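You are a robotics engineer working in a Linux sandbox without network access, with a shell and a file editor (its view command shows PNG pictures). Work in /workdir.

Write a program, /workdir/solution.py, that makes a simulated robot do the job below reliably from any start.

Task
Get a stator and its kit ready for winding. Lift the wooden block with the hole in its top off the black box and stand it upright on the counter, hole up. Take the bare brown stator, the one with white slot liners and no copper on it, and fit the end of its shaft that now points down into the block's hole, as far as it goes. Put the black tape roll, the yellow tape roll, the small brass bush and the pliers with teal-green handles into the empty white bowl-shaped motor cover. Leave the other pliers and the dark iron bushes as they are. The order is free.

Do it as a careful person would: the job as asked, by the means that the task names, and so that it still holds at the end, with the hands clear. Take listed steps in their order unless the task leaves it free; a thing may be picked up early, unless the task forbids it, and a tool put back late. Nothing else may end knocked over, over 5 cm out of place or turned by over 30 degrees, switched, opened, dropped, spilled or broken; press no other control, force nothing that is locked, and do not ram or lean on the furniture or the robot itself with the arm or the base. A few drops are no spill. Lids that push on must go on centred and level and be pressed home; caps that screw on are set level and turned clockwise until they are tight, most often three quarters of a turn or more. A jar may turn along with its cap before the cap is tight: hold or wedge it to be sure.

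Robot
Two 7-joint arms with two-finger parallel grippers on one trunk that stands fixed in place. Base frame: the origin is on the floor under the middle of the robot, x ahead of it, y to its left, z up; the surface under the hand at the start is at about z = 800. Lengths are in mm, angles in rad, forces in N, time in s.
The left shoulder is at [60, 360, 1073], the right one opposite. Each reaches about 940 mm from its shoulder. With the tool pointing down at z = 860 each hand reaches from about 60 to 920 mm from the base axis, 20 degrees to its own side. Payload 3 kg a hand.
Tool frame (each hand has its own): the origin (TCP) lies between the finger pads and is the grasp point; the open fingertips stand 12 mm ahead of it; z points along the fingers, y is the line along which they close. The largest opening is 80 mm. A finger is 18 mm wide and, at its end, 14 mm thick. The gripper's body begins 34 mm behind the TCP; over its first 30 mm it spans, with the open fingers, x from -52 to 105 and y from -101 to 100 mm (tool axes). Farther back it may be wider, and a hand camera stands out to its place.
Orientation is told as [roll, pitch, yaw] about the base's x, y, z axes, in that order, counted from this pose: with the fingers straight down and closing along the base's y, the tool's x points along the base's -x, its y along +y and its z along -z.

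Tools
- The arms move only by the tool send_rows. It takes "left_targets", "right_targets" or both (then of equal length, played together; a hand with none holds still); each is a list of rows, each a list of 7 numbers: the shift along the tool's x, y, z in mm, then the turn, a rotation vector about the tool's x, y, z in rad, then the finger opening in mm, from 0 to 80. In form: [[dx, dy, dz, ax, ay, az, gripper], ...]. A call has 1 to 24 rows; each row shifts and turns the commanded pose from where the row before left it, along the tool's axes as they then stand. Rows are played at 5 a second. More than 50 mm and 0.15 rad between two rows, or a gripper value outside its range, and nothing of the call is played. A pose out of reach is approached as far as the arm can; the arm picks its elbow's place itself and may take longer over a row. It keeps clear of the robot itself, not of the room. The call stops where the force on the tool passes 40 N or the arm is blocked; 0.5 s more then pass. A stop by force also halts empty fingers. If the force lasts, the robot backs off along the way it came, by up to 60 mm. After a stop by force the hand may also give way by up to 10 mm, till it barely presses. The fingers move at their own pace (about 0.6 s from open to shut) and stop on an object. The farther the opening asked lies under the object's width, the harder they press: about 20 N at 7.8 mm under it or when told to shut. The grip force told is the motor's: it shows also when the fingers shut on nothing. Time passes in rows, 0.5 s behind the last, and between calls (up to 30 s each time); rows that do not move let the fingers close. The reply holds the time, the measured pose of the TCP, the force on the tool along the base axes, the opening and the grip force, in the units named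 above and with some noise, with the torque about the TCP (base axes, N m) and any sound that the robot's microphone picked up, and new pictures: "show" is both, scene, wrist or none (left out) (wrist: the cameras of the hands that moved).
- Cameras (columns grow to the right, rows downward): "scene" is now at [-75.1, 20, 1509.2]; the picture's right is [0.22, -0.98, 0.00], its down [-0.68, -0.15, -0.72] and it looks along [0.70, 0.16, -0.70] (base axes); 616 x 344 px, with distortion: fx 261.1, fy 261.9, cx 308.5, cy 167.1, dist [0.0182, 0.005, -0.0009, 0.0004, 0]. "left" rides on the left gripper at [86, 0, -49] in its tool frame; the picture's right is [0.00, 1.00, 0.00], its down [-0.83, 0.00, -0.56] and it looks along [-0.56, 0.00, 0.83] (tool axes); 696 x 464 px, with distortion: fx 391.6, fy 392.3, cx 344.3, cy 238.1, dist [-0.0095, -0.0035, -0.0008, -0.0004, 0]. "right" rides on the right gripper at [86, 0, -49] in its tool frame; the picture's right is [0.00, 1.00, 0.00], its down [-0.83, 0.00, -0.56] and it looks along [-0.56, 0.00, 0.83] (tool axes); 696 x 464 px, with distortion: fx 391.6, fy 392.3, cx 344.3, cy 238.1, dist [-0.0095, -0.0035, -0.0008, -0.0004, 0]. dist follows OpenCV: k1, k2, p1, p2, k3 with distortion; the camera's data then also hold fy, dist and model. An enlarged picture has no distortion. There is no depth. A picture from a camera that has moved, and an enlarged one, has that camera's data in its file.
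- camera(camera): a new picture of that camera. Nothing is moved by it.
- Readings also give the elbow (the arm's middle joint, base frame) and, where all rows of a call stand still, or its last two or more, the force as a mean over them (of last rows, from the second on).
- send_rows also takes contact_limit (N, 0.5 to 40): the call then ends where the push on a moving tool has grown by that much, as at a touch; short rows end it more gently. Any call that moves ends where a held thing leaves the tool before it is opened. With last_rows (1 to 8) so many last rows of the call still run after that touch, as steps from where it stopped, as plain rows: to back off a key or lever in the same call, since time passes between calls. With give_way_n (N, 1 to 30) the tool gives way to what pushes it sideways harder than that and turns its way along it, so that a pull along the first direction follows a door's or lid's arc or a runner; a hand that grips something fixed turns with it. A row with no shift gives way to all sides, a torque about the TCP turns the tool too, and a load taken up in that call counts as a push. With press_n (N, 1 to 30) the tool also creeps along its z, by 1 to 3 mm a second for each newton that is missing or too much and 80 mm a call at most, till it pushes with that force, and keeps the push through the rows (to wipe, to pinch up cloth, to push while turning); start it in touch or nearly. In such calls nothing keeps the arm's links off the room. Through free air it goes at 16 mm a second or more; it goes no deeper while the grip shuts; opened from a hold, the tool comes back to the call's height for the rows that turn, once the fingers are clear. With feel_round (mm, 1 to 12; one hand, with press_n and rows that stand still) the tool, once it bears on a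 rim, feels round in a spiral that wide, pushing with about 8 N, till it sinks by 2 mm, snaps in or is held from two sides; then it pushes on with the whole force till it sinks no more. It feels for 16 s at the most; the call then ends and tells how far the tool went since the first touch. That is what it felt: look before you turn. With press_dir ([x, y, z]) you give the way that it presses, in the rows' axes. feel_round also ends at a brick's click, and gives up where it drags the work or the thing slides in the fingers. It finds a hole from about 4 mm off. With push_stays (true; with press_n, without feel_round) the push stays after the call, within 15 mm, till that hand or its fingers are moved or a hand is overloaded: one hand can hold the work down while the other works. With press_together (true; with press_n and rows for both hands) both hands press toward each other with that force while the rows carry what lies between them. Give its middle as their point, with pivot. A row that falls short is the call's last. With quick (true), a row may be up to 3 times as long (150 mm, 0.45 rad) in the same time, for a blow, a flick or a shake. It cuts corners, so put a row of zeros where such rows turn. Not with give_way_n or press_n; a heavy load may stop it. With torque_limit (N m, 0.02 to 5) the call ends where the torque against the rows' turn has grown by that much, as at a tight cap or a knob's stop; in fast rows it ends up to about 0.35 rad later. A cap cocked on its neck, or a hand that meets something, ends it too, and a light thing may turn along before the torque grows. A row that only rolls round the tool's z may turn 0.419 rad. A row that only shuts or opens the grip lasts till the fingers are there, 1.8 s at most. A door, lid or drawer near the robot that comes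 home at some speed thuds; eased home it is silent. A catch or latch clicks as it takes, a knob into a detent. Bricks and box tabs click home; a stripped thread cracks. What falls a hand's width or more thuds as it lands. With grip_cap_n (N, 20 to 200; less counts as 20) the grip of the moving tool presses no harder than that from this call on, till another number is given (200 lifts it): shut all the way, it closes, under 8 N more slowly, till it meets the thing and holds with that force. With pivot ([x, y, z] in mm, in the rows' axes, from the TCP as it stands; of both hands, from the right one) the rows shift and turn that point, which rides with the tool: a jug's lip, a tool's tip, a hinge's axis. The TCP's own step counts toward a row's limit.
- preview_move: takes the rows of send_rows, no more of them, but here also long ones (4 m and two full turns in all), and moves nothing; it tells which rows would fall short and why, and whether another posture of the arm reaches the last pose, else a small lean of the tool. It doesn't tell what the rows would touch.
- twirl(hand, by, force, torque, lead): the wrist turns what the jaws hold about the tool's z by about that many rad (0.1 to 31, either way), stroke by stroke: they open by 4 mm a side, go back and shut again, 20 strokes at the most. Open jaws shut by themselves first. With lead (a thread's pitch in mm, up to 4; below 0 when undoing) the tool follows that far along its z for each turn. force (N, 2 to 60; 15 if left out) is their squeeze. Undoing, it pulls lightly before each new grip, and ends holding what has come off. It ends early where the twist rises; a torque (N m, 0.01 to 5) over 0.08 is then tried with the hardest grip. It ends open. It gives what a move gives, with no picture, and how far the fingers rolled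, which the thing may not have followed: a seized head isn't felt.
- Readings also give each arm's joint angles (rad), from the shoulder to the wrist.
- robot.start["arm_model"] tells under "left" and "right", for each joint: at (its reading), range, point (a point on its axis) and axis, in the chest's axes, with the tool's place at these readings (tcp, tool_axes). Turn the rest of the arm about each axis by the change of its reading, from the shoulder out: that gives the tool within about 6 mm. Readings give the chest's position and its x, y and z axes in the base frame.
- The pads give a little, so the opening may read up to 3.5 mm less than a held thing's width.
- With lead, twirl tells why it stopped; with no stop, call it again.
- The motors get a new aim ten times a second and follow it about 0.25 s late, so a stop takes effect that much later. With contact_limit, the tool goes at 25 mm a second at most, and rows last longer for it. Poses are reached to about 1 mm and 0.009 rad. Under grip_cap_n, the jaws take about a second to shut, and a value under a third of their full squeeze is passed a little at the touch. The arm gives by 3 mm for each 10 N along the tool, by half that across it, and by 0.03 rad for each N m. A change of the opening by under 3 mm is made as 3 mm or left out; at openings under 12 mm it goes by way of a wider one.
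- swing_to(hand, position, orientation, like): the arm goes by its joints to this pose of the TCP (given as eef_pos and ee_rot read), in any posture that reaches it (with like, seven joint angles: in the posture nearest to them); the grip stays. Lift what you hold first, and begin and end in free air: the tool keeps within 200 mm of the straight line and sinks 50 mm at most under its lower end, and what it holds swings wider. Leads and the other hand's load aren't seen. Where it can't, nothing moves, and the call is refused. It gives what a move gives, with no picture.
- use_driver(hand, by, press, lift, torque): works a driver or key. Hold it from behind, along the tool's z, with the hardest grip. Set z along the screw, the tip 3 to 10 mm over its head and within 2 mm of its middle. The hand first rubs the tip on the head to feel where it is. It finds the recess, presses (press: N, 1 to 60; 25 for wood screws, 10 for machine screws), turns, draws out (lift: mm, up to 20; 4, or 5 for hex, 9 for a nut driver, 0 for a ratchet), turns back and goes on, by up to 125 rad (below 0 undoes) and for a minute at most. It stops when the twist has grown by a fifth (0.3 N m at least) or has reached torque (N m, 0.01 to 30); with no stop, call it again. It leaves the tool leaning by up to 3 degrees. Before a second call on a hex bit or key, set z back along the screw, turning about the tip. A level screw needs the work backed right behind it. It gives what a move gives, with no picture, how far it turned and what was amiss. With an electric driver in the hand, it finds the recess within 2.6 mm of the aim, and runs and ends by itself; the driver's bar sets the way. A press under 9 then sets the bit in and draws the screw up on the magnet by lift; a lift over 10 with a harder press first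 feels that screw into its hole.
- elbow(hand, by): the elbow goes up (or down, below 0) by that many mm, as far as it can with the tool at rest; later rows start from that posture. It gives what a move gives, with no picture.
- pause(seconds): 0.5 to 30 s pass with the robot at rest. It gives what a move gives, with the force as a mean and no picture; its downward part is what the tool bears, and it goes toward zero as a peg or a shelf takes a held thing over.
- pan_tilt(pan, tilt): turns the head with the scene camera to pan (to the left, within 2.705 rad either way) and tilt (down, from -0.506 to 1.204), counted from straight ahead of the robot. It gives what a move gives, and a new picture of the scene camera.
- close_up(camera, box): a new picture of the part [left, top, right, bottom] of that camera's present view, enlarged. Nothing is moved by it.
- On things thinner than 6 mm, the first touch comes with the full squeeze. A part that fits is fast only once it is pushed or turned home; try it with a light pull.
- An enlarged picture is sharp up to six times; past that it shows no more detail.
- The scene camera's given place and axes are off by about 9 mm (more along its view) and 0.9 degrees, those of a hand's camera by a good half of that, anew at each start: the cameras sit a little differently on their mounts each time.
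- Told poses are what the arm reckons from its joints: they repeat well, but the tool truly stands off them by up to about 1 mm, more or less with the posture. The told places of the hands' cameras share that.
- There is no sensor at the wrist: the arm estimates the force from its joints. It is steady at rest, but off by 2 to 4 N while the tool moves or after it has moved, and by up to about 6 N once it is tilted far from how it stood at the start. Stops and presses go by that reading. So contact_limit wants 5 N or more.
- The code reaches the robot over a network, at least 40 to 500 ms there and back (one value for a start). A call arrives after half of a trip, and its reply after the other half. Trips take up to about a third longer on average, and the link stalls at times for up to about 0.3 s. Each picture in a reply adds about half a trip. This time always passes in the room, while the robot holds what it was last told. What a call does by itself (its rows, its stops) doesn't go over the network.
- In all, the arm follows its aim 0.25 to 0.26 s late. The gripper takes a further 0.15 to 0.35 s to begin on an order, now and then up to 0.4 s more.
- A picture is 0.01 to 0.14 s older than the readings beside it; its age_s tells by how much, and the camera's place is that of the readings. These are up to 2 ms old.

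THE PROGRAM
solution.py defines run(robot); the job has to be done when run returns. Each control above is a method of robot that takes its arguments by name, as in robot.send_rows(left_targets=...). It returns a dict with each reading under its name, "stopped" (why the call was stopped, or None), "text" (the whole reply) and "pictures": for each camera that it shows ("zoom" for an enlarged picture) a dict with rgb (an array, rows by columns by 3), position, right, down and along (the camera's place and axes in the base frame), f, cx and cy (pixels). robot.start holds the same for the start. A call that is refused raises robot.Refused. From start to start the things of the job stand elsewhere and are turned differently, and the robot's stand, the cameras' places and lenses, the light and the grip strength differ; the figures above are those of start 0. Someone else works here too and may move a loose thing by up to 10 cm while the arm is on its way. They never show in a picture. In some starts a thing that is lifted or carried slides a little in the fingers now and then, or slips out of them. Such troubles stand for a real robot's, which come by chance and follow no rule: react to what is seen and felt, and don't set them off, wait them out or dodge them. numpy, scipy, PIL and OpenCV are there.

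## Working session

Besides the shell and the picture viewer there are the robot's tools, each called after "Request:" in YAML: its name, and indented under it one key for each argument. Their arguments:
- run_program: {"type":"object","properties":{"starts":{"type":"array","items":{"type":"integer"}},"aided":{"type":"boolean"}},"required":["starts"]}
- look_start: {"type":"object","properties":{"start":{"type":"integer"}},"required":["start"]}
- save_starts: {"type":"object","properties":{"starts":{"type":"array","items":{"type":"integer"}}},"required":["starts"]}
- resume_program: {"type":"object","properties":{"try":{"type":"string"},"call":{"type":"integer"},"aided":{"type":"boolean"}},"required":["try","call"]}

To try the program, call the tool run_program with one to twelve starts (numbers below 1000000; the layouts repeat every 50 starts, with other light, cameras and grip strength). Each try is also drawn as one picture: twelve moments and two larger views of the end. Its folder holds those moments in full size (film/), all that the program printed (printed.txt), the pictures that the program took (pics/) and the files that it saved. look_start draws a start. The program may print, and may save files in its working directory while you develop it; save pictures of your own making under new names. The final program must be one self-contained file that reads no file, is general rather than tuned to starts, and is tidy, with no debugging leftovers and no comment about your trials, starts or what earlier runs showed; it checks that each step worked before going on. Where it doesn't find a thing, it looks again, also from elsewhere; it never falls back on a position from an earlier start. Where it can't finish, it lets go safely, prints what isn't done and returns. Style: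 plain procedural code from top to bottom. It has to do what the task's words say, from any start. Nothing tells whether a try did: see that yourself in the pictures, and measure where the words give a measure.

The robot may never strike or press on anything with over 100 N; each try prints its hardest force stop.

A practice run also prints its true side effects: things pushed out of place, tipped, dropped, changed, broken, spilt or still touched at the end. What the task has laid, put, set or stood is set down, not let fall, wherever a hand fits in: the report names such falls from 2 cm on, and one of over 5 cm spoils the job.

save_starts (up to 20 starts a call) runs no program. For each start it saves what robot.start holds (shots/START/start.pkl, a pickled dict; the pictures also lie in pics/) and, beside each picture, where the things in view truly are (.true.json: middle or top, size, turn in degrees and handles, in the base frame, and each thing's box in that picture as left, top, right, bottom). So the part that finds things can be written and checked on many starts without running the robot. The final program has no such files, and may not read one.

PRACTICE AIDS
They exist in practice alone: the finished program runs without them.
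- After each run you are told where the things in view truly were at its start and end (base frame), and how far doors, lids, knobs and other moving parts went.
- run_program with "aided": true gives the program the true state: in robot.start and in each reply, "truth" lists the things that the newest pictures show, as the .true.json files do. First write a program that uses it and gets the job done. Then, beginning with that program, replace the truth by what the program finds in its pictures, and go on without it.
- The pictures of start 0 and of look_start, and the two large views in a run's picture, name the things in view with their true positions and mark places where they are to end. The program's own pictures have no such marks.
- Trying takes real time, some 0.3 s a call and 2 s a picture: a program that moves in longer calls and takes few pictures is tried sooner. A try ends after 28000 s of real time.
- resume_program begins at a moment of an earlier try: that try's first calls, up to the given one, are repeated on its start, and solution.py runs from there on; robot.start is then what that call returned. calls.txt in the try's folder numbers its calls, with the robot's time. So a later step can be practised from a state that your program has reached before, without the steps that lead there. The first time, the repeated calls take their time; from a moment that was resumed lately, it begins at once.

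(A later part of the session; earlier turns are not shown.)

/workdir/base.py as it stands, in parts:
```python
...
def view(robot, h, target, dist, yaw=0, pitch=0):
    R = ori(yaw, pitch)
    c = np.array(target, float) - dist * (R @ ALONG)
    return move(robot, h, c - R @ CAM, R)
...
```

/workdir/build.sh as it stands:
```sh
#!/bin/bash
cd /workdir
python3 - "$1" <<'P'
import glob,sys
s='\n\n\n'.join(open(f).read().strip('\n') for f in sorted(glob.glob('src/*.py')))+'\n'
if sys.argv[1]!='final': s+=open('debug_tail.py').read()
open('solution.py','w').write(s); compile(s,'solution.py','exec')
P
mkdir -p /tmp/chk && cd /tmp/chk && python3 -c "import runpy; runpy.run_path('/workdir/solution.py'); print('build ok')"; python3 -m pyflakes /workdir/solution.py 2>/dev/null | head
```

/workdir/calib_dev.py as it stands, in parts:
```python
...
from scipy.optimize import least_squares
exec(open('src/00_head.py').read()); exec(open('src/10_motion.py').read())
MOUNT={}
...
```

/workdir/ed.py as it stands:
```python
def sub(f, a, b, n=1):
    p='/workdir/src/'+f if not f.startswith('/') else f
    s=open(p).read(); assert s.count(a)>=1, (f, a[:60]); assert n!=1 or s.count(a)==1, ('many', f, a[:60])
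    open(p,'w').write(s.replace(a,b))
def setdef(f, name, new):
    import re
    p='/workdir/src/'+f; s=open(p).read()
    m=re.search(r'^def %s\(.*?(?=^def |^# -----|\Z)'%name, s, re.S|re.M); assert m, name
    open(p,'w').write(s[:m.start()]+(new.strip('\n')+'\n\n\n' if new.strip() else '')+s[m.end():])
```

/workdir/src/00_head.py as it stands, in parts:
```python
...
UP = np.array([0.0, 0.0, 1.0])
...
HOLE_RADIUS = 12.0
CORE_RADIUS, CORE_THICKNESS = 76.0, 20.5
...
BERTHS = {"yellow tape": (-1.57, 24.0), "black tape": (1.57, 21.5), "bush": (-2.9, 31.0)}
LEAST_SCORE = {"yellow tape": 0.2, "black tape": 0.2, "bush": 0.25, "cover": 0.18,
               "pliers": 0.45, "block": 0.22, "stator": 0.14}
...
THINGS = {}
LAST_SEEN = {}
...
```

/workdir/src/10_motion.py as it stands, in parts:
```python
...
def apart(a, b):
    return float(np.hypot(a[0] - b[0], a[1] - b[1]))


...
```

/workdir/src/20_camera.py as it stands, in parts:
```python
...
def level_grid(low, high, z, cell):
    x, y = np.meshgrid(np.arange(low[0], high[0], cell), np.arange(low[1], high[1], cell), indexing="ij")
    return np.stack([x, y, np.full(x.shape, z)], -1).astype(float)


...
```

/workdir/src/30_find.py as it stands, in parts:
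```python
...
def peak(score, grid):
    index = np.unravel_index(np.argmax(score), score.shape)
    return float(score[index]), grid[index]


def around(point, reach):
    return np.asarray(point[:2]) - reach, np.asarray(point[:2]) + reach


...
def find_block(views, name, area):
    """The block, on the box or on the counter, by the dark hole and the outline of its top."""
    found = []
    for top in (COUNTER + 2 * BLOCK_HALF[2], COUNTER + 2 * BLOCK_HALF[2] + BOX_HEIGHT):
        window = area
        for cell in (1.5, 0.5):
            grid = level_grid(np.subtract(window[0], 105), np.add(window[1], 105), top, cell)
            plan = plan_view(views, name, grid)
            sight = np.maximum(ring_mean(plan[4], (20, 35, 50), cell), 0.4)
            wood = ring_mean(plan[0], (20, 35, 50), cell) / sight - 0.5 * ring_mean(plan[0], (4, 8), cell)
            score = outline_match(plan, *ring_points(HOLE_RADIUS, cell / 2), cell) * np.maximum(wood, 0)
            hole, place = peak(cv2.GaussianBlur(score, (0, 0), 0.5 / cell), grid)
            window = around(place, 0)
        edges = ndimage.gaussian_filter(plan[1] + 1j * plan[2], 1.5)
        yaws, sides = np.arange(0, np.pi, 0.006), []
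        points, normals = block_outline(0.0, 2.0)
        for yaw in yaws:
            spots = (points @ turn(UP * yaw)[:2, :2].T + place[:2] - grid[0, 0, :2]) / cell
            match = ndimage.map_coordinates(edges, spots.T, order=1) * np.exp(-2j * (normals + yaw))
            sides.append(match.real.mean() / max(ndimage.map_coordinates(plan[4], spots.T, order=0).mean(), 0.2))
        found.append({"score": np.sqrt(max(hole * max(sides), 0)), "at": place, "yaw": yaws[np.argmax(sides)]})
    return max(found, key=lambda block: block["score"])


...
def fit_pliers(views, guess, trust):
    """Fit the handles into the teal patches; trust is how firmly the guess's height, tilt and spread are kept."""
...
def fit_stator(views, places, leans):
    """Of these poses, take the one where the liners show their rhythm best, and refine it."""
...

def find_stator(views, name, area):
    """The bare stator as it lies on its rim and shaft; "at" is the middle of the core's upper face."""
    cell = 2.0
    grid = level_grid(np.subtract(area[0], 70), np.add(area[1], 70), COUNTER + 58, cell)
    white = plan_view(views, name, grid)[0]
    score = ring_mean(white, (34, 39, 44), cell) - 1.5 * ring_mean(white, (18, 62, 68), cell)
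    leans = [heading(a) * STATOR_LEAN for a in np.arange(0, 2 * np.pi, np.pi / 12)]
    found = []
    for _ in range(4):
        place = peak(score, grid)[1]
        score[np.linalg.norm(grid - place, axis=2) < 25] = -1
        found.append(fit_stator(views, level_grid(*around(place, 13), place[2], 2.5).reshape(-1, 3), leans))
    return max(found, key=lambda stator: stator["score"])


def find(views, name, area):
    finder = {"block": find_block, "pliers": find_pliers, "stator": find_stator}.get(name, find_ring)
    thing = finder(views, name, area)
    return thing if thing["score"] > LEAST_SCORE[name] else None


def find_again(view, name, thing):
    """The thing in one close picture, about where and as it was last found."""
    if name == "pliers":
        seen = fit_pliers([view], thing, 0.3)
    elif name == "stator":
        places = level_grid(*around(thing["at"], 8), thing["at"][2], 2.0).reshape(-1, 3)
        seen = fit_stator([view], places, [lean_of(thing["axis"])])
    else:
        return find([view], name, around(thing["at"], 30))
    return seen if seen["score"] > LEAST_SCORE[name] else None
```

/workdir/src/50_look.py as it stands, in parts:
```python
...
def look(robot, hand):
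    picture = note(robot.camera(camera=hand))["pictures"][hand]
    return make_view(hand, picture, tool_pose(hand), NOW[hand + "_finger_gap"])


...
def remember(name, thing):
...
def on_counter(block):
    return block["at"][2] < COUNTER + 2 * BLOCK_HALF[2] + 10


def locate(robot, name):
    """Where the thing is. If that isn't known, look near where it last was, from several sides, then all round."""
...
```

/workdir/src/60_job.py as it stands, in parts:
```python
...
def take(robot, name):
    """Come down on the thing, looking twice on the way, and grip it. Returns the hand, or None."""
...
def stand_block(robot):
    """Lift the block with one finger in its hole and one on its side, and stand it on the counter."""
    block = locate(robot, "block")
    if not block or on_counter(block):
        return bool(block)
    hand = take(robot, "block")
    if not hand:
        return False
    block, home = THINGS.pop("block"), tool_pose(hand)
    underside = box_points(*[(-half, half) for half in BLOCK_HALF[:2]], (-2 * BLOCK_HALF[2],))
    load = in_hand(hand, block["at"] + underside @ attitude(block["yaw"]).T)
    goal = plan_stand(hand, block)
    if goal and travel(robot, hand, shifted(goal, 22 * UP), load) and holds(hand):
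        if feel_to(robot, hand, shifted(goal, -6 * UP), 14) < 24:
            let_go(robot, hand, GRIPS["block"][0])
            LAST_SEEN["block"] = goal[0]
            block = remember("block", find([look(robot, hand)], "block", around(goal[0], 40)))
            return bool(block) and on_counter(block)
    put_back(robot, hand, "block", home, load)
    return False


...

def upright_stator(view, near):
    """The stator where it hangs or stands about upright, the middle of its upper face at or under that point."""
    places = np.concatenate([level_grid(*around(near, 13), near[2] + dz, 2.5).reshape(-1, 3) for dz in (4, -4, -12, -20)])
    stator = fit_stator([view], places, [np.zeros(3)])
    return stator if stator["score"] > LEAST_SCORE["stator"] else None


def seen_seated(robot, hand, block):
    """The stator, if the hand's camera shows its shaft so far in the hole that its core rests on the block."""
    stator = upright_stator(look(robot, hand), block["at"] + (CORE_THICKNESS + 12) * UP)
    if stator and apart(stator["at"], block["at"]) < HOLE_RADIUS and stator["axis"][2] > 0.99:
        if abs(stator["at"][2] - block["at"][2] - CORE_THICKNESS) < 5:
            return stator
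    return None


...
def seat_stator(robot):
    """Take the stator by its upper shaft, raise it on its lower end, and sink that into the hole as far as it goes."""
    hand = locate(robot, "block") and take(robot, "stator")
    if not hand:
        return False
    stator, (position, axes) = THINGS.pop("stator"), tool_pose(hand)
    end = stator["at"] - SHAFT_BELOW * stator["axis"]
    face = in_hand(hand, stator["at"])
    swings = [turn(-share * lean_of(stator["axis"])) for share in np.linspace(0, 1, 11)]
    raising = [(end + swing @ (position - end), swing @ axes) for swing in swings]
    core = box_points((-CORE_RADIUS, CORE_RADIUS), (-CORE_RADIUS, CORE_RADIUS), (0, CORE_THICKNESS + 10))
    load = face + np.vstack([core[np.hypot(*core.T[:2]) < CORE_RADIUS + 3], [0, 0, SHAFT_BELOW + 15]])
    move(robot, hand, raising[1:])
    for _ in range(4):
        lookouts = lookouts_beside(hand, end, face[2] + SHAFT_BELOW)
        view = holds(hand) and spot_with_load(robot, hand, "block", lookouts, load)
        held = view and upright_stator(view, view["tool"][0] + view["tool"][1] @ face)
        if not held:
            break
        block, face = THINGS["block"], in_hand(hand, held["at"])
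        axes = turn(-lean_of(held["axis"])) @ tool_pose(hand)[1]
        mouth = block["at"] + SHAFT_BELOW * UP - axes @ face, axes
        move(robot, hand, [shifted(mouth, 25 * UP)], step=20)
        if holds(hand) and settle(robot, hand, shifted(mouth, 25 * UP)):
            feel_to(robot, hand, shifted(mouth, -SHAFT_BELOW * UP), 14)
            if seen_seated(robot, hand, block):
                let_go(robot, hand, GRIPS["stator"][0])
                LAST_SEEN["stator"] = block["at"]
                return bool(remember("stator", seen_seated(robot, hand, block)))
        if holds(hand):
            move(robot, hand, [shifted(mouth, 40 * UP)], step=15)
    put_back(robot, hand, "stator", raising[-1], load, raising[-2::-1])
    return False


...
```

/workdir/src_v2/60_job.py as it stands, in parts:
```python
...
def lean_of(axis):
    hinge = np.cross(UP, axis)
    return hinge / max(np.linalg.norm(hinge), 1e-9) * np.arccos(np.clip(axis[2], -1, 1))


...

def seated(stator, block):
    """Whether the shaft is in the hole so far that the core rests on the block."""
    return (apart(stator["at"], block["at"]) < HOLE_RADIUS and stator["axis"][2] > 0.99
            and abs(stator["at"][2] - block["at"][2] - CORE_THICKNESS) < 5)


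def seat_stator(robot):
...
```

```bash
cd /workdir && cp -r src src_v4 && python3 - <<'P'
from ed import *
sub('00_head.py','"cover": 0.18,','"cover": 0.13,')
sub('60_job.py','''    block = locate(robot, "block")
    if not block or on_counter(block):
        return bool(block)
    hand = take(robot, "block")
''','''    hand = take(robot, "block")
''')
sub('60_job.py','''            LAST_SEEN["block"] = goal[0]
            block = remember("block", find([look(robot, hand)], "block", around(goal[0], 40)))
            return bool(block) and on_counter(block)
''','''            LAST_SEEN["block"] = goal[0]
            remember("block", find([look(robot, hand)], "block", around(goal[0], 40)))
            return bool(locate(robot, "block")) and on_counter(THINGS["block"])
''')
# stator: upright over the block is a pose that the search knows, too
sub('30_find.py','''def find_stator(views, name, area):
    """The bare stator as it lies on its rim and shaft; "at" is the middle of the core's upper face."""
''','''def upright_stator(views, near):
    """The stator where it hangs or stands about upright, the middle of its upper face at or under that point."""
    places = [level_grid(*around(near, 13), near[2] + dz, 2.5).reshape(-1, 3) for dz in (4, -4, -12, -20)]
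    return fit_stator(views, np.concatenate(places), [np.zeros(3)])


def find_stator(views, name, area):
    """The bare stator, lying on its rim and shaft or standing in the block; "at" is the middle of its upper face."""
''')
sub('30_find.py','''    found = []
    for _ in range(4):
        place = peak(score, grid)[1]
''','''    found = [upright_stator(views, THINGS["block"]["at"] + (CORE_THICKNESS + 12) * UP)] if "block" in THINGS else []
    for _ in range(4):
        place = peak(score, grid)[1]
''')
sub('30_find.py','''def find(views, name, area):
    finder = {"block": find_block, "pliers": find_pliers, "stator": find_stator}.get(name, find_ring)
    thing = finder(views, name, area)
    return thing if thing["score"] > LEAST_SCORE[name] else None
''','''def if_sure(name, thing):
    return thing if thing["score"] > LEAST_SCORE[name] else None


def find(views, name, area):
    finder = {"block": find_block, "pliers": find_pliers, "stator": find_stator}.get(name, find_ring)
    return if_sure(name, finder(views, name, area))
''')
setdef('30_find.py','find_again','''def find_again(view, name, thing):
    """The thing in one close picture, about where and as it was last found."""
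    if name == "pliers":
        return if_sure(name, fit_pliers([view], thing, 0.3))
    if name == "stator":
        places = level_grid(*around(thing["at"], 8), thing["at"][2], 2.0).reshape(-1, 3)
        return if_sure(name, fit_stator([view], places, [lean_of(thing["axis"])]))
    return find([view], name, around(thing["at"], 30))
''')
setdef('60_job.py','upright_stator','''def seated(stator, block):
    """Whether the shaft is so far in the hole that the core rests on the block."""
    if not stator or apart(stator["at"], block["at"]) > HOLE_RADIUS:
        return False
    return stator["axis"][2] > 0.99 and abs(stator["at"][2] - block["at"][2] - CORE_THICKNESS) < 5
''')
setdef('60_job.py','seen_seated','''def look_over_block(robot, hand, block):
    return if_sure("stator", upright_stator([look(robot, hand)], block["at"] + (CORE_THICKNESS + 12) * UP))
''')
sub('60_job.py','''    hand = locate(robot, "block") and take(robot, "stator")
    if not hand:
''','''    block = locate(robot, "block")
    if not block or not locate(robot, "stator"):
        return False
    if seated(THINGS["stator"], block):
        return True
    hand = take(robot, "stator")
    if not hand:
''')
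sub('60_job.py','''held = view and upright_stator(view, view["tool"][0] + view["tool"][1] @ face)''','''held = view and if_sure("stator", upright_stator([view], view["tool"][0] + view["tool"][1] @ face))''')
sub('60_job.py','''            if seen_seated(robot, hand, block):
''','''            if seated(look_over_block(robot, hand, block), block):
''')
sub('60_job.py','''return bool(remember("stator", seen_seated(robot, hand, block)))''','''return seated(remember("stator", look_over_block(robot, hand, block)), block)''')
P
./build.sh
```

```text
build ok
```

```bash
cd /workdir && python3 - <<'P'
from ed import *
setdef('60_job.py','seated','''def seated(stator, block):
    """Whether the shaft is so far in the hole that the core rests on the block."""
    level = abs(stator["at"][2] - block["at"][2] - CORE_THICKNESS) < 5 and stator["axis"][2] > 0.99
    return level and apart(stator["at"], block["at"]) < HOLE_RADIUS
''')
setdef('60_job.py','look_over_block','''def seen_seated(robot, hand, block):
    """The stator, if the hand's camera shows it seated in the block."""
    stator = upright_stator([look(robot, hand)], block["at"] + (CORE_THICKNESS + 12) * UP)
    return if_sure("stator", stator) if seated(stator, block) else None
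''')
sub('60_job.py','if seated(look_over_block(robot, hand, block), block):','if seen_seated(robot, hand, block):')
sub('60_job.py','return seated(remember("stator", look_over_block(robot, hand, block)), block)','return bool(remember("stator", seen_seated(robot, hand, block)))')
P
./build.sh
```

```text
build ok
```

Request:
run_program:
  starts: [28,29,30,31,32,33,34,35,36,37]
  aided: true

```text
start 28: the program ran to its end; ended at 309 s after 151 calls; force stops 0; side effects: none; picture: runs/017_start28/film.png
truly, at the start (base frame, mm): wooden stator stand middle [560.0, -180.0, 905.0], turned -90.0 degrees; bare stator middle [342.0, 141.0, 866.0], turned -82.0 degrees; stator stand hole top [560.0, -180.0, 924.0], turned -90.0 degrees; insulating tape roll middle [457.0, 381.0, 809.0], turned -90.0 degrees; spare cover top [577.0, 134.0, 807.0], turned -87.0 degrees; yellow tape roll middle [440.0, 260.0, 809.0], turned -90.0 degrees; brass shaft bush middle [463.0, -50.0, 807.0], turned -32.0 degrees; teal nose pliers middle [400.0, 415.0, 808.0], turned -5.0 degrees; gold fan motor shaft middle [585.0, 352.0, 879.0], turned to 0.0 degrees (shut 0.0, open 360.0); slate fan motor shaft middle [568.0, 555.0, 920.0], turned to 0.0 degrees (shut 0.0, open 360.0); gold fan motor middle [585.0, 352.0, 833.0], turned -70.0 degrees; brown fan motor shaft middle [749.0, -85.0, 895.0], turned to 0.0 degrees (shut 0.0, open 360.0); teal nose pliers handle middle [383.0, 438.0, 816.0], turned to 1.0 degrees (shut 0.0, open 34.0); bottle cap middle [397.0, 697.0, 1093.0], turned -30.0 degrees; red nose pliers middle [405.0, 445.0, 805.0], turned -15.0 degrees; yellow screwdriver middle [385.0, 323.0, 812.0], turned 85.0 degrees
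truly, at the end (base frame, mm): wooden stator stand middle [400.0, -176.0, 850.0], turned -90.0 degrees; bare stator middle [401.0, -176.0, 931.0], turned -163.0 degrees; stator stand hole top [400.0, -176.0, 869.0], turned -90.0 degrees; insulating tape roll middle [593.0, 152.0, 827.0], turned -124.0 degrees; spare cover top [575.0, 135.0, 807.0], turned -90.0 degrees; yellow tape roll middle [550.0, 116.0, 822.0], turned -120.0 degrees; brass shaft bush middle [557.0, 168.0, 820.0], turned 78.0 degrees; teal nose pliers middle [557.0, 143.0, 850.0], turned -65.0 degrees; bottle cap middle [397.0, 697.0, 1093.0], turned -30.0 degrees; slate fan motor shaft middle [568.0, 555.0, 920.0], turned to 0.0 degrees (shut 0.0, open 360.0); water bottle middle [397.0, 697.0, 949.0], turned -30.0 degrees; gold fan motor shaft middle [585.0, 352.0, 879.0], turned to -0.0 degrees (shut 0.0, open 360.0); red nose pliers middle [405.0, 445.0, 805.0], turned -15.0 degrees; red nose pliers handle middle [396.0, 469.0, 805.0], turned to 2.0 degrees (shut 0.0, open 34.0); yellow screwdriver middle [385.0, 323.0, 812.0], turned 85.0 degrees
truly, parts that move: gold fan motor shaft turns from 0 (shut) to 360 (open) degrees: 0 at the start, 0 to 0 on the way, -0 at the end; slate fan motor shaft turns from 0 (shut) to 360 (open) degrees: 0 at the start, 0 to 0 on the way, 0 at the end; brown fan motor shaft turns from 0 (shut) to 360 (open) degrees: 0 at the start, 0 to 0 on the way, 0 at the end; teal nose pliers handle turns from 0 (shut) to 34 (open) degrees: 1 at the start, 0.4 to 1.4 on the way, 1.4 at the end; red nose pliers handle turns from 0 (shut) to 34 (open) degrees: 2 at the start, 2 to 2 on the way, 2 at the end; capacitor drawer slides from 0 (shut) to 300 (open) mm: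 0 at the start, 0 to 0 on the way, 0 at the end; bearing drawer slides from 0 (shut) to 300 (open) mm: 0 at the start, 0 to 0 on the way, 0 at the end; tool drawer slides from 0 (shut) to 300 (open) mm: 0 at the start, 0 to 0 on the way, 0 at the end
All done.

start 29: the program ran to its end; ended at 331 s after 156 calls; force stops 0; side effects: none; picture: runs/017_start29/film.png
truly, at the start (base frame, mm): wooden stator stand middle [660.0, -230.0, 905.0], turned -90.0 degrees; bare stator middle [442.0, 90.0, 866.0], turned -82.0 degrees; stator stand hole top [660.0, -230.0, 924.0], turned -90.0 degrees; insulating tape roll middle [557.0, 331.0, 809.0], turned -90.0 degrees; spare cover top [690.0, 70.0, 807.0], turned -90.0 degrees; yellow tape roll middle [540.0, 210.0, 809.0], turned -90.0 degrees; brass shaft bush middle [566.0, -84.0, 807.0], turned -125.0 degrees; teal nose pliers middle [500.0, 365.0, 808.0], turned -5.0 degrees; gold fan motor shaft middle [685.0, 302.0, 879.0], turned to 0.0 degrees (shut 0.0, open 360.0); teal nose pliers handle middle [483.0, 388.0, 816.0], turned to 1.0 degrees (shut 0.0, open 34.0); black ballast box middle [660.0, -230.0, 827.0], turned -90.0 degrees; yellow screwdriver middle [485.0, 273.0, 812.0], turned 85.0 degrees; slate fan motor shaft middle [668.0, 505.0, 920.0], turned to 0.0 degrees (shut 0.0, open 360.0); red nose pliers middle [505.0, 395.0, 805.0], turned -15.0 degrees; red nose pliers handle middle [496.0, 419.0, 805.0], turned to 2.0 degrees (shut 0.0, open 34.0); gold fan motor middle [685.0, 302.0, 833.0], turned -70.0 degrees
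truly, at the end (base frame, mm): wooden stator stand middle [500.0, -229.0, 850.0], turned -90.0 degrees; bare stator middle [502.0, -230.0, 931.0], turned -148.0 degrees; insulating tape roll middle [711.0, 75.0, 827.0], turned -132.0 degrees; spare cover top [691.0, 69.0, 807.0], turned -91.0 degrees; yellow tape roll middle [668.0, 48.0, 823.0], turned -121.0 degrees; brass shaft bush middle [679.0, 104.0, 823.0], turned -96.0 degrees; teal nose pliers middle [671.0, 78.0, 853.0], turned -76.0 degrees; bottle cap middle [497.0, 647.0, 1093.0], turned -30.0 degrees; water bottle middle [497.0, 647.0, 949.0], turned -30.0 degrees; slate fan motor shaft middle [668.0, 505.0, 920.0], turned to 0.0 degrees (shut 0.0, open 360.0); pink combination pliers middle [478.0, 506.0, 807.0], turned -19.0 degrees; red nose pliers middle [505.0, 395.0, 805.0], turned -15.0 degrees; red nose pliers handle middle [496.0, 419.0, 805.0], turned to 2.0 degrees (shut 0.0, open 34.0)
truly, parts that move: gold fan motor shaft turns from 0 (shut) to 360 (open) degrees: 0 at the start, 0 to 0 on the way, 0 at the end; teal nose pliers handle turns from 0 (shut) to 34 (open) degrees: 1 at the start, -0 to 2.2 on the way, 2.2 at the end; slate fan motor shaft turns from 0 (shut) to 360 (open) degrees: 0 at the start, 0 to 0 on the way, 0 at the end; red nose pliers handle turns from 0 (shut) to 34 (open) degrees: 2 at the start, 2 to 2 on the way, 2 at the end; brown fan motor shaft turns from 0 (shut) to 360 (open) degrees: 0 at the start, 0 to 0 on the way, 0 at the end; capacitor drawer slides from 0 (shut) to 300 (open) mm: 0 at the start, 0 to 0 on the way, 0 at the end; bearing drawer slides from 0 (shut) to 300 (open) mm: 0 at the start, 0 to 0 on the way, 0 at the end; tool drawer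 slides from 0 (shut) to 300 (open) mm: 0 at the start, 0 to 0 on the way, 0 at the end
All done.

start 30: the program ran to its end; ended at 296 s after 161 calls; force stops 0; side effects: none; picture: runs/017_start30/film.png
truly, at the start (base frame, mm): wooden stator stand middle [660.0, -230.0, 905.0], turned -90.0 degrees; bare stator middle [442.0, 90.0, 866.0], turned -82.0 degrees; stator stand hole top [660.0, -230.0, 924.0], turned -90.0 degrees; insulating tape roll middle [557.0, 331.0, 809.0], turned -90.0 degrees; spare cover top [690.0, 70.0, 807.0], turned -90.0 degrees; yellow tape roll middle [540.0, 210.0, 809.0], turned -90.0 degrees; brass shaft bush middle [517.0, -97.0, 807.0], turned 73.0 degrees; teal nose pliers middle [500.0, 365.0, 808.0], turned -5.0 degrees; black ballast box middle [660.0, -230.0, 827.0], turned -90.0 degrees; brown fan motor shaft middle [849.0, -135.0, 895.0], turned to 0.0 degrees (shut 0.0, open 360.0); bottle cap middle [497.0, 647.0, 1093.0], turned -30.0 degrees; gold fan motor shaft middle [685.0, 302.0, 879.0], turned to 0.0 degrees (shut 0.0, open 360.0); slate fan motor shaft middle [668.0, 505.0, 920.0], turned to 0.0 degrees (shut 0.0, open 360.0); teal nose pliers handle middle [483.0, 388.0, 816.0], turned to 1.0 degrees (shut 0.0, open 34.0); yellow screwdriver middle [485.0, 273.0, 812.0], turned 85.0 degrees; brown fan motor middle [849.0, -135.0, 842.0], turned -90.0 degrees
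truly, at the end (base frame, mm): wooden stator stand middle [481.0, -137.0, 850.0], turned 180.0 degrees; bare stator middle [481.0, -138.0, 931.0], turned -149.0 degrees; stator stand hole top [481.0, -137.0, 869.0], turned 180.0 degrees; insulating tape roll middle [668.0, 79.0, 827.0], turned 1.0 degrees; spare cover top [690.0, 69.0, 807.0], turned -92.0 degrees; yellow tape roll middle [721.0, 61.0, 823.0], turned -112.0 degrees; brass shaft bush middle [674.0, 31.0, 819.0], turned -29.0 degrees; teal nose pliers middle [695.0, 49.0, 850.0], turned 56.0 degrees; bottle cap middle [497.0, 647.0, 1093.0], turned -30.0 degrees; water bottle middle [497.0, 647.0, 949.0], turned -30.0 degrees; slate fan motor shaft middle [668.0, 505.0, 920.0], turned to 0.0 degrees (shut 0.0, open 360.0); pink combination pliers middle [478.0, 506.0, 807.0], turned -19.0 degrees; red nose pliers middle [505.0, 395.0, 805.0], turned -15.0 degrees; red nose pliers handle middle [496.0, 419.0, 805.0], turned to 2.0 degrees (shut 0.0, open 34.0)
truly, parts that move: brown fan motor shaft turns from 0 (shut) to 360 (open) degrees: 0 at the start, 0 to 0 on the way, 0 at the end; gold fan motor shaft turns from 0 (shut) to 360 (open) degrees: 0 at the start, 0 to 0 on the way, 0 at the end; slate fan motor shaft turns from 0 (shut) to 360 (open) degrees: 0 at the start, 0 to 0 on the way, 0 at the end; teal nose pliers handle turns from 0 (shut) to 34 (open) degrees: 1 at the start, -0 to 1.2 on the way, 1.1 at the end; red nose pliers handle turns from 0 (shut) to 34 (open) degrees: 2 at the start, 2 to 2 on the way, 2 at the end; capacitor drawer slides from 0 (shut) to 300 (open) mm: 0 at the start, 0 to 0 on the way, 0 at the end; bearing drawer slides from 0 (shut) to 300 (open) mm: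 0 at the start, 0 to 0 on the way, 0 at the end; tool drawer slides from 0 (shut) to 300 (open) mm: 0 at the start, 0 to 0 on the way, 0 at the end
All done.

start 31: the program ran to its end; ended at 273 s after 157 calls; force stops 0; side effects: none; picture: runs/017_start31/film.png
truly, at the start (base frame, mm): wooden stator stand middle [610.0, -180.0, 905.0], turned -90.0 degrees; bare stator middle [392.0, 140.0, 866.0], turned -82.0 degrees; stator stand hole top [610.0, -180.0, 924.0], turned -90.0 degrees; insulating tape roll middle [507.0, 381.0, 809.0], turned -90.0 degrees; spare cover top [640.0, 120.0, 807.0], turned -90.0 degrees; yellow tape roll middle [490.0, 260.0, 809.0], turned -90.0 degrees; brass shaft bush middle [492.0, -51.0, 807.0], turned 41.0 degrees; teal nose pliers middle [450.0, 415.0, 808.0], turned -5.0 degrees; gold fan motor shaft middle [635.0, 352.0, 879.0], turned to 0.0 degrees (shut 0.0, open 360.0); black ballast box middle [610.0, -180.0, 827.0], turned -90.0 degrees; slate fan motor shaft middle [618.0, 555.0, 920.0], turned to 0.0 degrees (shut 0.0, open 360.0); brown fan motor shaft middle [799.0, -85.0, 895.0], turned to 0.0 degrees (shut 0.0, open 360.0); bottle cap middle [447.0, 697.0, 1093.0], turned -30.0 degrees; gold fan motor middle [635.0, 352.0, 833.0], turned -70.0 degrees; wound stator middle [806.0, 201.0, 879.0], turned -80.0 degrees
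truly, at the end (base frame, mm): wooden stator stand middle [452.0, -172.0, 850.0], turned -89.0 degrees; bare stator middle [454.0, -171.0, 931.0], turned -162.0 degrees; stator stand hole top [452.0, -172.0, 869.0], turned -89.0 degrees; insulating tape roll middle [621.0, 109.0, 826.0], turned 90.0 degrees; spare cover top [641.0, 120.0, 807.0], turned -90.0 degrees; yellow tape roll middle [672.0, 111.0, 823.0], turned -112.0 degrees; brass shaft bush middle [615.0, 84.0, 840.0], turned -18.0 degrees; teal nose pliers middle [637.0, 96.0, 853.0], turned 48.0 degrees; bottle cap middle [447.0, 697.0, 1093.0], turned -30.0 degrees; slate fan motor shaft middle [618.0, 555.0, 920.0], turned to 0.0 degrees (shut 0.0, open 360.0); water bottle middle [447.0, 697.0, 949.0], turned -30.0 degrees; red nose pliers middle [455.0, 445.0, 805.0], turned -15.0 degrees; gold fan motor shaft middle [635.0, 352.0, 879.0], turned to 0.0 degrees (shut 0.0, open 360.0); red nose pliers handle middle [446.0, 469.0, 805.0], turned to 2.0 degrees (shut 0.0, open 34.0); yellow screwdriver middle [435.0, 323.0, 812.0], turned 85.0 degrees
truly, parts that move: gold fan motor shaft turns from 0 (shut) to 360 (open) degrees: 0 at the start, 0 to 0 on the way, 0 at the end; slate fan motor shaft turns from 0 (shut) to 360 (open) degrees: 0 at the start, 0 to 0 on the way, 0 at the end; brown fan motor shaft turns from 0 (shut) to 360 (open) degrees: 0 at the start, 0 to 0 on the way, 0 at the end; teal nose pliers handle turns from 0 (shut) to 34 (open) degrees: 1 at the start, -0 to 1 on the way, 0.5 at the end; red nose pliers handle turns from 0 (shut) to 34 (open) degrees: 2 at the start, 2 to 2 on the way, 2 at the end; capacitor drawer slides from 0 (shut) to 300 (open) mm: 0 at the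 start, 0 to 0 on the way, 0 at the end; bearing drawer slides from 0 (shut) to 300 (open) mm: 0 at the start, 0 to 0 on the way, 0 at the end; tool drawer slides from 0 (shut) to 300 (open) mm: 0 at the start, 0 to 0 on the way, 0 at the end
All done.

start 32: the program ran to its end; ended at 289 s after 160 calls; force stops 0; side effects: none; picture: runs/017_start32/film.png
truly, at the start (base frame, mm): wooden stator stand middle [660.0, -230.0, 905.0], turned -90.0 degrees; bare stator middle [442.0, 91.0, 866.0], turned -82.0 degrees; stator stand hole top [660.0, -230.0, 924.0], turned -90.0 degrees; insulating tape roll middle [557.0, 331.0, 809.0], turned -90.0 degrees; spare cover top [690.0, 70.0, 807.0], turned -90.0 degrees; yellow tape roll middle [569.0, 4.0, 809.0], turned -73.0 degrees; brass shaft bush middle [509.0, -90.0, 807.0], turned 42.0 degrees; teal nose pliers middle [500.0, 365.0, 808.0], turned -5.0 degrees; gold fan motor shaft middle [685.0, 302.0, 879.0], turned to 0.0 degrees (shut 0.0, open 360.0); yellow screwdriver middle [485.0, 273.0, 812.0], turned 85.0 degrees; teal nose pliers handle middle [483.0, 388.0, 816.0], turned to 1.0 degrees (shut 0.0, open 34.0); gold fan motor middle [685.0, 302.0, 833.0], turned -70.0 degrees; red nose pliers middle [505.0, 395.0, 805.0], turned -15.0 degrees; spare motor cover middle [690.0, 70.0, 833.0], turned -90.0 degrees; black ballast box middle [660.0, -230.0, 827.0], turned -90.0 degrees; red nose pliers handle middle [496.0, 419.0, 805.0], turned to 2.0 degrees (shut 0.0, open 34.0)
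truly, at the end (base frame, mm): wooden stator stand middle [504.0, -227.0, 850.0], turned -90.0 degrees; bare stator middle [504.0, -228.0, 931.0], turned -148.0 degrees; insulating tape roll middle [717.0, 80.0, 828.0], turned -125.0 degrees; spare cover top [690.0, 71.0, 807.0], turned -90.0 degrees; yellow tape roll middle [661.0, 60.0, 822.0], turned -48.0 degrees; brass shaft bush middle [679.0, 102.0, 823.0], turned 64.0 degrees; teal nose pliers middle [678.0, 90.0, 851.0], turned -92.0 degrees; bottle cap middle [497.0, 647.0, 1093.0], turned -30.0 degrees; water bottle middle [497.0, 647.0, 949.0], turned -30.0 degrees; slate fan motor shaft middle [668.0, 505.0, 920.0], turned to 0.0 degrees (shut 0.0, open 360.0); pink combination pliers middle [478.0, 506.0, 807.0], turned -19.0 degrees; red nose pliers middle [505.0, 395.0, 805.0], turned -15.0 degrees; red nose pliers handle middle [496.0, 419.0, 805.0], turned to 2.0 degrees (shut 0.0, open 34.0)
truly, parts that move: gold fan motor shaft turns from 0 (shut) to 360 (open) degrees: 0 at the start, 0 to 0 on the way, 0 at the end; teal nose pliers handle turns from 0 (shut) to 34 (open) degrees: 1 at the start, -0 to 1 on the way, 0.9 at the end; red nose pliers handle turns from 0 (shut) to 34 (open) degrees: 2 at the start, 2 to 2 on the way, 2 at the end; slate fan motor shaft turns from 0 (shut) to 360 (open) degrees: 0 at the start, 0 to 0 on the way, 0 at the end; brown fan motor shaft turns from 0 (shut) to 360 (open) degrees: 0 at the start, 0 to 0 on the way, 0 at the end; capacitor drawer slides from 0 (shut) to 300 (open) mm: 0 at the start, 0 to 0 on the way, 0 at the end; tool drawer slides from 0 (shut) to 300 (open) mm: 0 at the start, 0 to 0 on the way, 0 at the end; bearing drawer slides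 from 0 (shut) to 300 (open) mm: 0 at the start, 0 to 0 on the way, 0 at the end
All done.

start 33: the program ran to its end; ended at 336 s after 182 calls; force stops 0; side effects: none; picture: runs/017_start33/film.png
truly, at the start (base frame, mm): wooden stator stand middle [610.0, -230.0, 905.0], turned -90.0 degrees; bare stator middle [392.0, 91.0, 866.0], turned -82.0 degrees; stator stand hole top [610.0, -230.0, 924.0], turned -90.0 degrees; insulating tape roll middle [507.0, 331.0, 809.0], turned -90.0 degrees; spare cover top [640.0, 70.0, 807.0], turned -90.0 degrees; yellow tape roll middle [490.0, 210.0, 809.0], turned -90.0 degrees; brass shaft bush middle [534.0, 102.0, 807.0], turned 145.0 degrees; teal nose pliers middle [450.0, 365.0, 808.0], turned -5.0 degrees; slate fan motor shaft middle [618.0, 505.0, 920.0], turned to 0.0 degrees (shut 0.0, open 360.0); gold fan motor shaft middle [635.0, 302.0, 879.0], turned to 0.0 degrees (shut 0.0, open 360.0); bottle cap middle [447.0, 647.0, 1093.0], turned -30.0 degrees; gold fan motor middle [635.0, 302.0, 833.0], turned -70.0 degrees; teal nose pliers handle middle [433.0, 388.0, 816.0], turned to 1.0 degrees (shut 0.0, open 34.0); red nose pliers middle [455.0, 395.0, 805.0], turned -15.0 degrees; red nose pliers handle middle [446.0, 419.0, 805.0], turned to 2.0 degrees (shut 0.0, open 34.0); slate fan motor middle [618.0, 505.0, 833.0], turned -40.0 degrees
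truly, at the end (base frame, mm): wooden stator stand middle [451.0, -227.0, 850.0], turned -90.0 degrees; bare stator middle [453.0, -225.0, 931.0], turned -148.0 degrees; stator stand hole top [451.0, -227.0, 869.0], turned -90.0 degrees; insulating tape roll middle [667.0, 77.0, 830.0], turned -133.0 degrees; spare cover top [640.0, 69.0, 807.0], turned -88.0 degrees; yellow tape roll middle [610.0, 60.0, 822.0], turned 40.0 degrees; brass shaft bush middle [627.0, 100.0, 820.0], turned -70.0 degrees; teal nose pliers middle [624.0, 81.0, 850.0], turned -83.0 degrees; bottle cap middle [447.0, 647.0, 1093.0], turned -30.0 degrees; water bottle middle [447.0, 647.0, 949.0], turned -30.0 degrees; slate fan motor shaft middle [618.0, 505.0, 920.0], turned to 0.0 degrees (shut 0.0, open 360.0); red nose pliers handle middle [446.0, 419.0, 805.0], turned to 2.0 degrees (shut 0.0, open 34.0); red nose pliers middle [455.0, 395.0, 805.0], turned -15.0 degrees; pink combination pliers middle [428.0, 506.0, 807.0], turned -19.0 degrees; pink combination pliers handle middle [417.0, 539.0, 807.0], turned to 5.0 degrees (shut 0.0, open 34.0); gold fan motor shaft middle [635.0, 302.0, 879.0], turned to 0.0 degrees (shut 0.0, open 360.0)
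truly, parts that move: slate fan motor shaft turns from 0 (shut) to 360 (open) degrees: 0 at the start, 0 to 0 on the way, 0 at the end; gold fan motor shaft turns from 0 (shut) to 360 (open) degrees: 0 at the start, 0 to 0 on the way, 0 at the end; teal nose pliers handle turns from 0 (shut) to 34 (open) degrees: 1 at the start, 0 to 1 on the way, 0.9 at the end; red nose pliers handle turns from 0 (shut) to 34 (open) degrees: 2 at the start, 2 to 2 on the way, 2 at the end; brown fan motor shaft turns from 0 (shut) to 360 (open) degrees: 0 at the start, 0 to 0 on the way, 0 at the end; pink combination pliers handle turns from 0 (shut) to 34 (open) degrees: 5 at the start, 5 to 5 on the way, 5 at the end; capacitor drawer slides from 0 (shut) to 300 (open) mm: 0 at the start, 0 to 0 on the way, 0 at the end; bearing drawer slides from 0 (shut) to 300 (open) mm: 0 at the start, 0 to 0 on the way, 0 at the end
The stator slipped out of the fingers.
All done.

start 34: the program ran to its end; ended at 301 s after 156 calls; force stops 0; side effects: none; picture: runs/017_start34/film.png
truly, at the start (base frame, mm): wooden stator stand middle [610.0, -230.0, 905.0], turned -90.0 degrees; bare stator middle [392.0, 91.0, 866.0], turned -82.0 degrees; stator stand hole top [610.0, -230.0, 924.0], turned -90.0 degrees; insulating tape roll middle [507.0, 331.0, 809.0], turned -90.0 degrees; spare cover top [640.0, 70.0, 807.0], turned -90.0 degrees; yellow tape roll middle [532.0, 128.0, 809.0], turned 105.0 degrees; brass shaft bush middle [531.0, 46.0, 807.0], turned 43.0 degrees; teal nose pliers middle [450.0, 365.0, 808.0], turned -5.0 degrees; brown fan motor shaft middle [799.0, -135.0, 895.0], turned to 0.0 degrees (shut 0.0, open 360.0); black ballast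 box middle [610.0, -230.0, 827.0], turned -90.0 degrees; brown fan motor middle [799.0, -135.0, 842.0], turned -90.0 degrees; gold fan motor shaft middle [635.0, 302.0, 879.0], turned to 0.0 degrees (shut 0.0, open 360.0); gold fan motor middle [635.0, 302.0, 833.0], turned -70.0 degrees; slate fan motor shaft middle [618.0, 505.0, 920.0], turned to 0.0 degrees (shut 0.0, open 360.0); yellow screwdriver middle [435.0, 273.0, 812.0], turned 85.0 degrees; spare motor cover middle [640.0, 70.0, 833.0], turned -90.0 degrees
truly, at the end (base frame, mm): wooden stator stand middle [452.0, -165.0, 850.0], turned -90.0 degrees; bare stator middle [452.0, -163.0, 931.0], turned -176.0 degrees; insulating tape roll middle [663.0, 77.0, 827.0], turned -118.0 degrees; spare cover top [638.0, 69.0, 807.0], turned -90.0 degrees; yellow tape roll middle [608.0, 60.0, 823.0], turned 158.0 degrees; brass shaft bush middle [625.0, 101.0, 823.0], turned 176.0 degrees; teal nose pliers middle [626.0, 87.0, 851.0], turned -93.0 degrees; water bottle middle [447.0, 647.0, 949.0], turned -30.0 degrees; slate fan motor shaft middle [618.0, 505.0, 920.0], turned to 0.0 degrees (shut 0.0, open 360.0); red nose pliers handle middle [446.0, 419.0, 805.0], turned to 2.0 degrees (shut 0.0, open 34.0); red nose pliers middle [455.0, 395.0, 805.0], turned -15.0 degrees; pink combination pliers middle [428.0, 506.0, 807.0], turned -19.0 degrees; pink combination pliers handle middle [417.0, 539.0, 807.0], turned to 5.0 degrees (shut 0.0, open 34.0); gold fan motor shaft middle [635.0, 302.0, 879.0], turned to 0.0 degrees (shut 0.0, open 360.0)
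truly, parts that move: brown fan motor shaft turns from 0 (shut) to 360 (open) degrees: 0 at the start, 0 to 0 on the way, 0 at the end; gold fan motor shaft turns from 0 (shut) to 360 (open) degrees: 0 at the start, 0 to 0 on the way, 0 at the end; slate fan motor shaft turns from 0 (shut) to 360 (open) degrees: 0 at the start, 0 to 0 on the way, 0 at the end; teal nose pliers handle turns from 0 (shut) to 34 (open) degrees: 1 at the start, -0 to 1 on the way, -0 at the end; red nose pliers handle turns from 0 (shut) to 34 (open) degrees: 2 at the start, 2 to 2 on the way, 2 at the end; pink combination pliers handle turns from 0 (shut) to 34 (open) degrees: 5 at the start, 5 to 5 on the way, 5 at the end; capacitor drawer slides from 0 (shut) to 300 (open) mm: 0 at the start, 0 to 0 on the way, 0 at the end; bearing drawer slides from 0 (shut) to 300 (open) mm: 0 at the start, 0 to 0 on the way, 0 at the end
All done.

start 35: the program ran to its end; ended at 267 s after 152 calls; force stops 0; side effects: none; picture: runs/017_start35/film.png
truly, at the start (base frame, mm): wooden stator stand middle [660.0, -230.0, 905.0], turned -90.0 degrees; bare stator middle [442.0, 90.0, 866.0], turned -82.0 degrees; stator stand hole top [660.0, -230.0, 924.0], turned -90.0 degrees; insulating tape roll middle [557.0, 331.0, 809.0], turned -90.0 degrees; spare cover top [690.0, 70.0, 807.0], turned -90.0 degrees; yellow tape roll middle [540.0, 210.0, 809.0], turned -90.0 degrees; brass shaft bush middle [597.0, -100.0, 807.0], turned 24.0 degrees; teal nose pliers middle [500.0, 365.0, 808.0], turned -5.0 degrees; black ballast box middle [660.0, -230.0, 827.0], turned -90.0 degrees; brown fan motor shaft middle [849.0, -135.0, 895.0], turned to 0.0 degrees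 (shut 0.0, open 360.0); bottle cap middle [497.0, 647.0, 1093.0], turned -30.0 degrees; gold fan motor shaft middle [685.0, 302.0, 879.0], turned to 0.0 degrees (shut 0.0, open 360.0); slate fan motor shaft middle [668.0, 505.0, 920.0], turned to 0.0 degrees (shut 0.0, open 360.0); brown fan motor middle [849.0, -135.0, 842.0], turned -90.0 degrees; gold fan motor middle [685.0, 302.0, 833.0], turned -70.0 degrees; teal nose pliers handle middle [483.0, 388.0, 816.0], turned to 1.0 degrees (shut 0.0, open 34.0)
truly, at the end (base frame, mm): wooden stator stand middle [500.0, -227.0, 850.0], turned -90.0 degrees; bare stator middle [501.0, -227.0, 931.0], turned -149.0 degrees; insulating tape roll middle [712.0, 76.0, 827.0], turned -129.0 degrees; spare cover top [687.0, 69.0, 807.0], turned -92.0 degrees; yellow tape roll middle [657.0, 60.0, 822.0], turned 39.0 degrees; brass shaft bush middle [667.0, 97.0, 819.0], turned 57.0 degrees; teal nose pliers middle [678.0, 86.0, 850.0], turned -101.0 degrees; bottle cap middle [497.0, 647.0, 1093.0], turned -30.0 degrees; water bottle middle [497.0, 647.0, 949.0], turned -30.0 degrees; slate fan motor shaft middle [668.0, 505.0, 920.0], turned to 0.0 degrees (shut 0.0, open 360.0); pink combination pliers middle [478.0, 506.0, 807.0], turned -19.0 degrees; red nose pliers middle [505.0, 395.0, 805.0], turned -15.0 degrees; red nose pliers handle middle [496.0, 419.0, 805.0], turned to 2.0 degrees (shut 0.0, open 34.0); pink combination pliers handle middle [467.0, 539.0, 807.0], turned to 5.0 degrees (shut 0.0, open 34.0)
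truly, parts that move: brown fan motor shaft turns from 0 (shut) to 360 (open) degrees: 0 at the start, 0 to 0 on the way, 0 at the end; gold fan motor shaft turns from 0 (shut) to 360 (open) degrees: 0 at the start, 0 to 0 on the way, 0 at the end; slate fan motor shaft turns from 0 (shut) to 360 (open) degrees: 0 at the start, 0 to 0 on the way, 0 at the end; teal nose pliers handle turns from 0 (shut) to 34 (open) degrees: 1 at the start, -0 to 1.2 on the way, 1.2 at the end; red nose pliers handle turns from 0 (shut) to 34 (open) degrees: 2 at the start, 2 to 2 on the way, 2 at the end; capacitor drawer slides from 0 (shut) to 300 (open) mm: 0 at the start, 0 to 0 on the way, 0 at the end; bearing drawer slides from 0 (shut) to 300 (open) mm: 0 at the start, 0 to 0 on the way, 0 at the end; tool drawer slides from 0 (shut) to 300 (open) mm: 0 at the start, 0 to 0 on the way, 0 at the end
All done.

start 36: the program ran to its end; ended at 304 s after 155 calls; force stops 0; side effects: none; picture: runs/017_start36/film.png
truly, at the start (base frame, mm): wooden stator stand middle [660.0, -180.0, 905.0], turned -90.0 degrees; bare stator middle [442.0, 140.0, 866.0], turned -82.0 degrees; stator stand hole top [660.0, -180.0, 924.0], turned -90.0 degrees; insulating tape roll middle [557.0, 381.0, 809.0], turned -90.0 degrees; spare cover top [690.0, 120.0, 807.0], turned -90.0 degrees; yellow tape roll middle [540.0, 260.0, 809.0], turned -90.0 degrees; brass shaft bush middle [571.0, 141.0, 807.0], turned -127.0 degrees; teal nose pliers middle [500.0, 415.0, 808.0], turned -5.0 degrees; brown fan motor shaft middle [849.0, -85.0, 895.0], turned to 0.0 degrees (shut 0.0, open 360.0); black ballast box middle [660.0, -180.0, 827.0], turned -90.0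 degrees; yellow screwdriver middle [485.0, 323.0, 812.0], turned 85.0 degrees; gold fan motor shaft middle [685.0, 352.0, 879.0], turned to 0.0 degrees (shut 0.0, open 360.0); teal nose pliers handle middle [483.0, 438.0, 816.0], turned to 1.0 degrees (shut 0.0, open 34.0); brown fan motor middle [849.0, -85.0, 842.0], turned -90.0 degrees; red nose pliers middle [505.0, 445.0, 805.0], turned -15.0 degrees; spare motor cover middle [690.0, 120.0, 833.0], turned -90.0 degrees
truly, at the end (base frame, mm): wooden stator stand middle [480.0, -80.0, 850.0], turned 180.0 degrees; bare stator middle [480.0, -80.0, 931.0], turned 167.0 degrees; insulating tape roll middle [706.0, 132.0, 828.0], turned -116.0 degrees; spare cover top [685.0, 122.0, 807.0], turned -92.0 degrees; yellow tape roll middle [654.0, 114.0, 822.0], turned -141.0 degrees; brass shaft bush middle [670.0, 152.0, 820.0], turned -7.0 degrees; teal nose pliers middle [664.0, 120.0, 853.0], turned -44.0 degrees; bottle cap middle [497.0, 697.0, 1093.0], turned -30.0 degrees; water bottle middle [497.0, 697.0, 949.0], turned -30.0 degrees; slate fan motor shaft middle [668.0, 555.0, 920.0], turned to 0.0 degrees (shut 0.0, open 360.0); yellow screwdriver middle [485.0, 323.0, 812.0], turned 85.0 degrees; red nose pliers middle [505.0, 445.0, 805.0], turned -15.0 degrees; red nose pliers handle middle [496.0, 469.0, 805.0], turned to 2.0 degrees (shut 0.0, open 34.0)
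truly, parts that move: brown fan motor shaft turns from 0 (shut) to 360 (open) degrees: 0 at the start, 0 to 0 on the way, 0 at the end; gold fan motor shaft turns from 0 (shut) to 360 (open) degrees: 0 at the start, 0 to 0 on the way, -0 at the end; teal nose pliers handle turns from 0 (shut) to 34 (open) degrees: 1 at the start, 0.5 to 1.8 on the way, 1.8 at the end; slate fan motor shaft turns from 0 (shut) to 360 (open) degrees: 0 at the start, 0 to 0 on the way, 0 at the end; red nose pliers handle turns from 0 (shut) to 34 (open) degrees: 2 at the start, 2 to 2 on the way, 2 at the end; capacitor drawer slides from 0 (shut) to 300 (open) mm: 0 at the start, 0 to 0 on the way, 0 at the end; bearing drawer slides from 0 (shut) to 300 (open) mm: 0 at the start, 0 to 0 on the way, 0 at the end; tool drawer slides from 0 (shut) to 300 (open) mm: 0 at the start, 0 to 0 on the way, 0 at the end
All done.

start 37: the program ran to its end; ended at 298 s after 149 calls; force stops 0; side effects: none; picture: runs/017_start37/film.png
truly, at the start (base frame, mm): wooden stator stand middle [560.0, -230.0, 905.0], turned -90.0 degrees; bare stator middle [342.0, 90.0, 866.0], turned -82.0 degrees; stator stand hole top [560.0, -230.0, 924.0], turned -90.0 degrees; insulating tape roll middle [457.0, 331.0, 809.0], turned -90.0 degrees; spare cover top [590.0, 70.0, 807.0], turned -90.0 degrees; yellow tape roll middle [440.0, 210.0, 809.0], turned -90.0 degrees; brass shaft bush middle [603.0, -52.0, 807.0], turned 69.0 degrees; teal nose pliers middle [400.0, 365.0, 808.0], turned -5.0 degrees; gold fan motor shaft middle [585.0, 302.0, 879.0], turned to 0.0 degrees (shut 0.0, open 360.0); gold fan motor middle [585.0, 302.0, 833.0], turned -70.0 degrees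; spare motor cover middle [590.0, 70.0, 833.0], turned -90.0 degrees; wound stator middle [756.0, 151.0, 879.0], turned -80.0 degrees; threading wire middle [643.0, 179.0, 805.0], turned -90.0 degrees; yellow screwdriver middle [385.0, 273.0, 812.0], turned 85.0 degrees; black ballast box middle [560.0, -230.0, 827.0], turned -90.0 degrees; slate fan motor shaft middle [568.0, 505.0, 920.0], turned to 0.0 degrees (shut 0.0, open 360.0)
truly, at the end (base frame, mm): wooden stator stand middle [401.0, -227.0, 850.0], turned -90.0 degrees; bare stator middle [401.0, -227.0, 931.0], turned -180.0 degrees; stator stand hole top [401.0, -227.0, 869.0], turned -90.0 degrees; insulating tape roll middle [611.0, 80.0, 827.0], turned -115.0 degrees; spare cover top [589.0, 72.0, 807.0], turned -92.0 degrees; yellow tape roll middle [559.0, 64.0, 822.0], turned -141.0 degrees; brass shaft bush middle [570.0, 100.0, 819.0], turned 91.0 degrees; teal nose pliers middle [572.0, 81.0, 853.0], turned -74.0 degrees; bottle cap middle [397.0, 647.0, 1093.0], turned -30.0 degrees; slate fan motor shaft middle [568.0, 505.0, 920.0], turned to 0.0 degrees (shut 0.0, open 360.0); water bottle middle [397.0, 647.0, 949.0], turned -30.0 degrees; gold fan motor shaft middle [585.0, 302.0, 879.0], turned to 0.0 degrees (shut 0.0, open 360.0); red nose pliers handle middle [396.0, 419.0, 805.0], turned to 2.0 degrees (shut 0.0, open 34.0); red nose pliers middle [405.0, 395.0, 805.0], turned -15.0 degrees; pink combination pliers middle [378.0, 506.0, 807.0], turned -19.0 degrees; pink combination pliers handle middle [367.0, 539.0, 807.0], turned to 5.0 degrees (shut 0.0, open 34.0)
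truly, parts that move: gold fan motor shaft turns from 0 (shut) to 360 (open) degrees: 0 at the start, 0 to 0 on the way, 0 at the end; slate fan motor shaft turns from 0 (shut) to 360 (open) degrees: 0 at the start, 0 to 0 on the way, 0 at the end; brown fan motor shaft turns from 0 (shut) to 360 (open) degrees: 0 at the start, 0 to 0 on the way, 0 at the end; teal nose pliers handle turns from 0 (shut) to 34 (open) degrees: 1 at the start, -0 to 1.8 on the way, 1.8 at the end; red nose pliers handle turns from 0 (shut) to 34 (open) degrees: 2 at the start, 2 to 2 on the way, 2 at the end; capacitor drawer slides from 0 (shut) to 300 (open) mm: 0 at the start, 0 to 0 on the way, 0 at the end; bearing drawer slides from 0 (shut) to 300 (open) mm: 0 at the start, 0 to 0 on the way, 0 at the end; tool drawer slides from 0 (shut) to 300 (open) mm: 0 at the start, 0 to 0 on the way, 0 at the end
All done.
```

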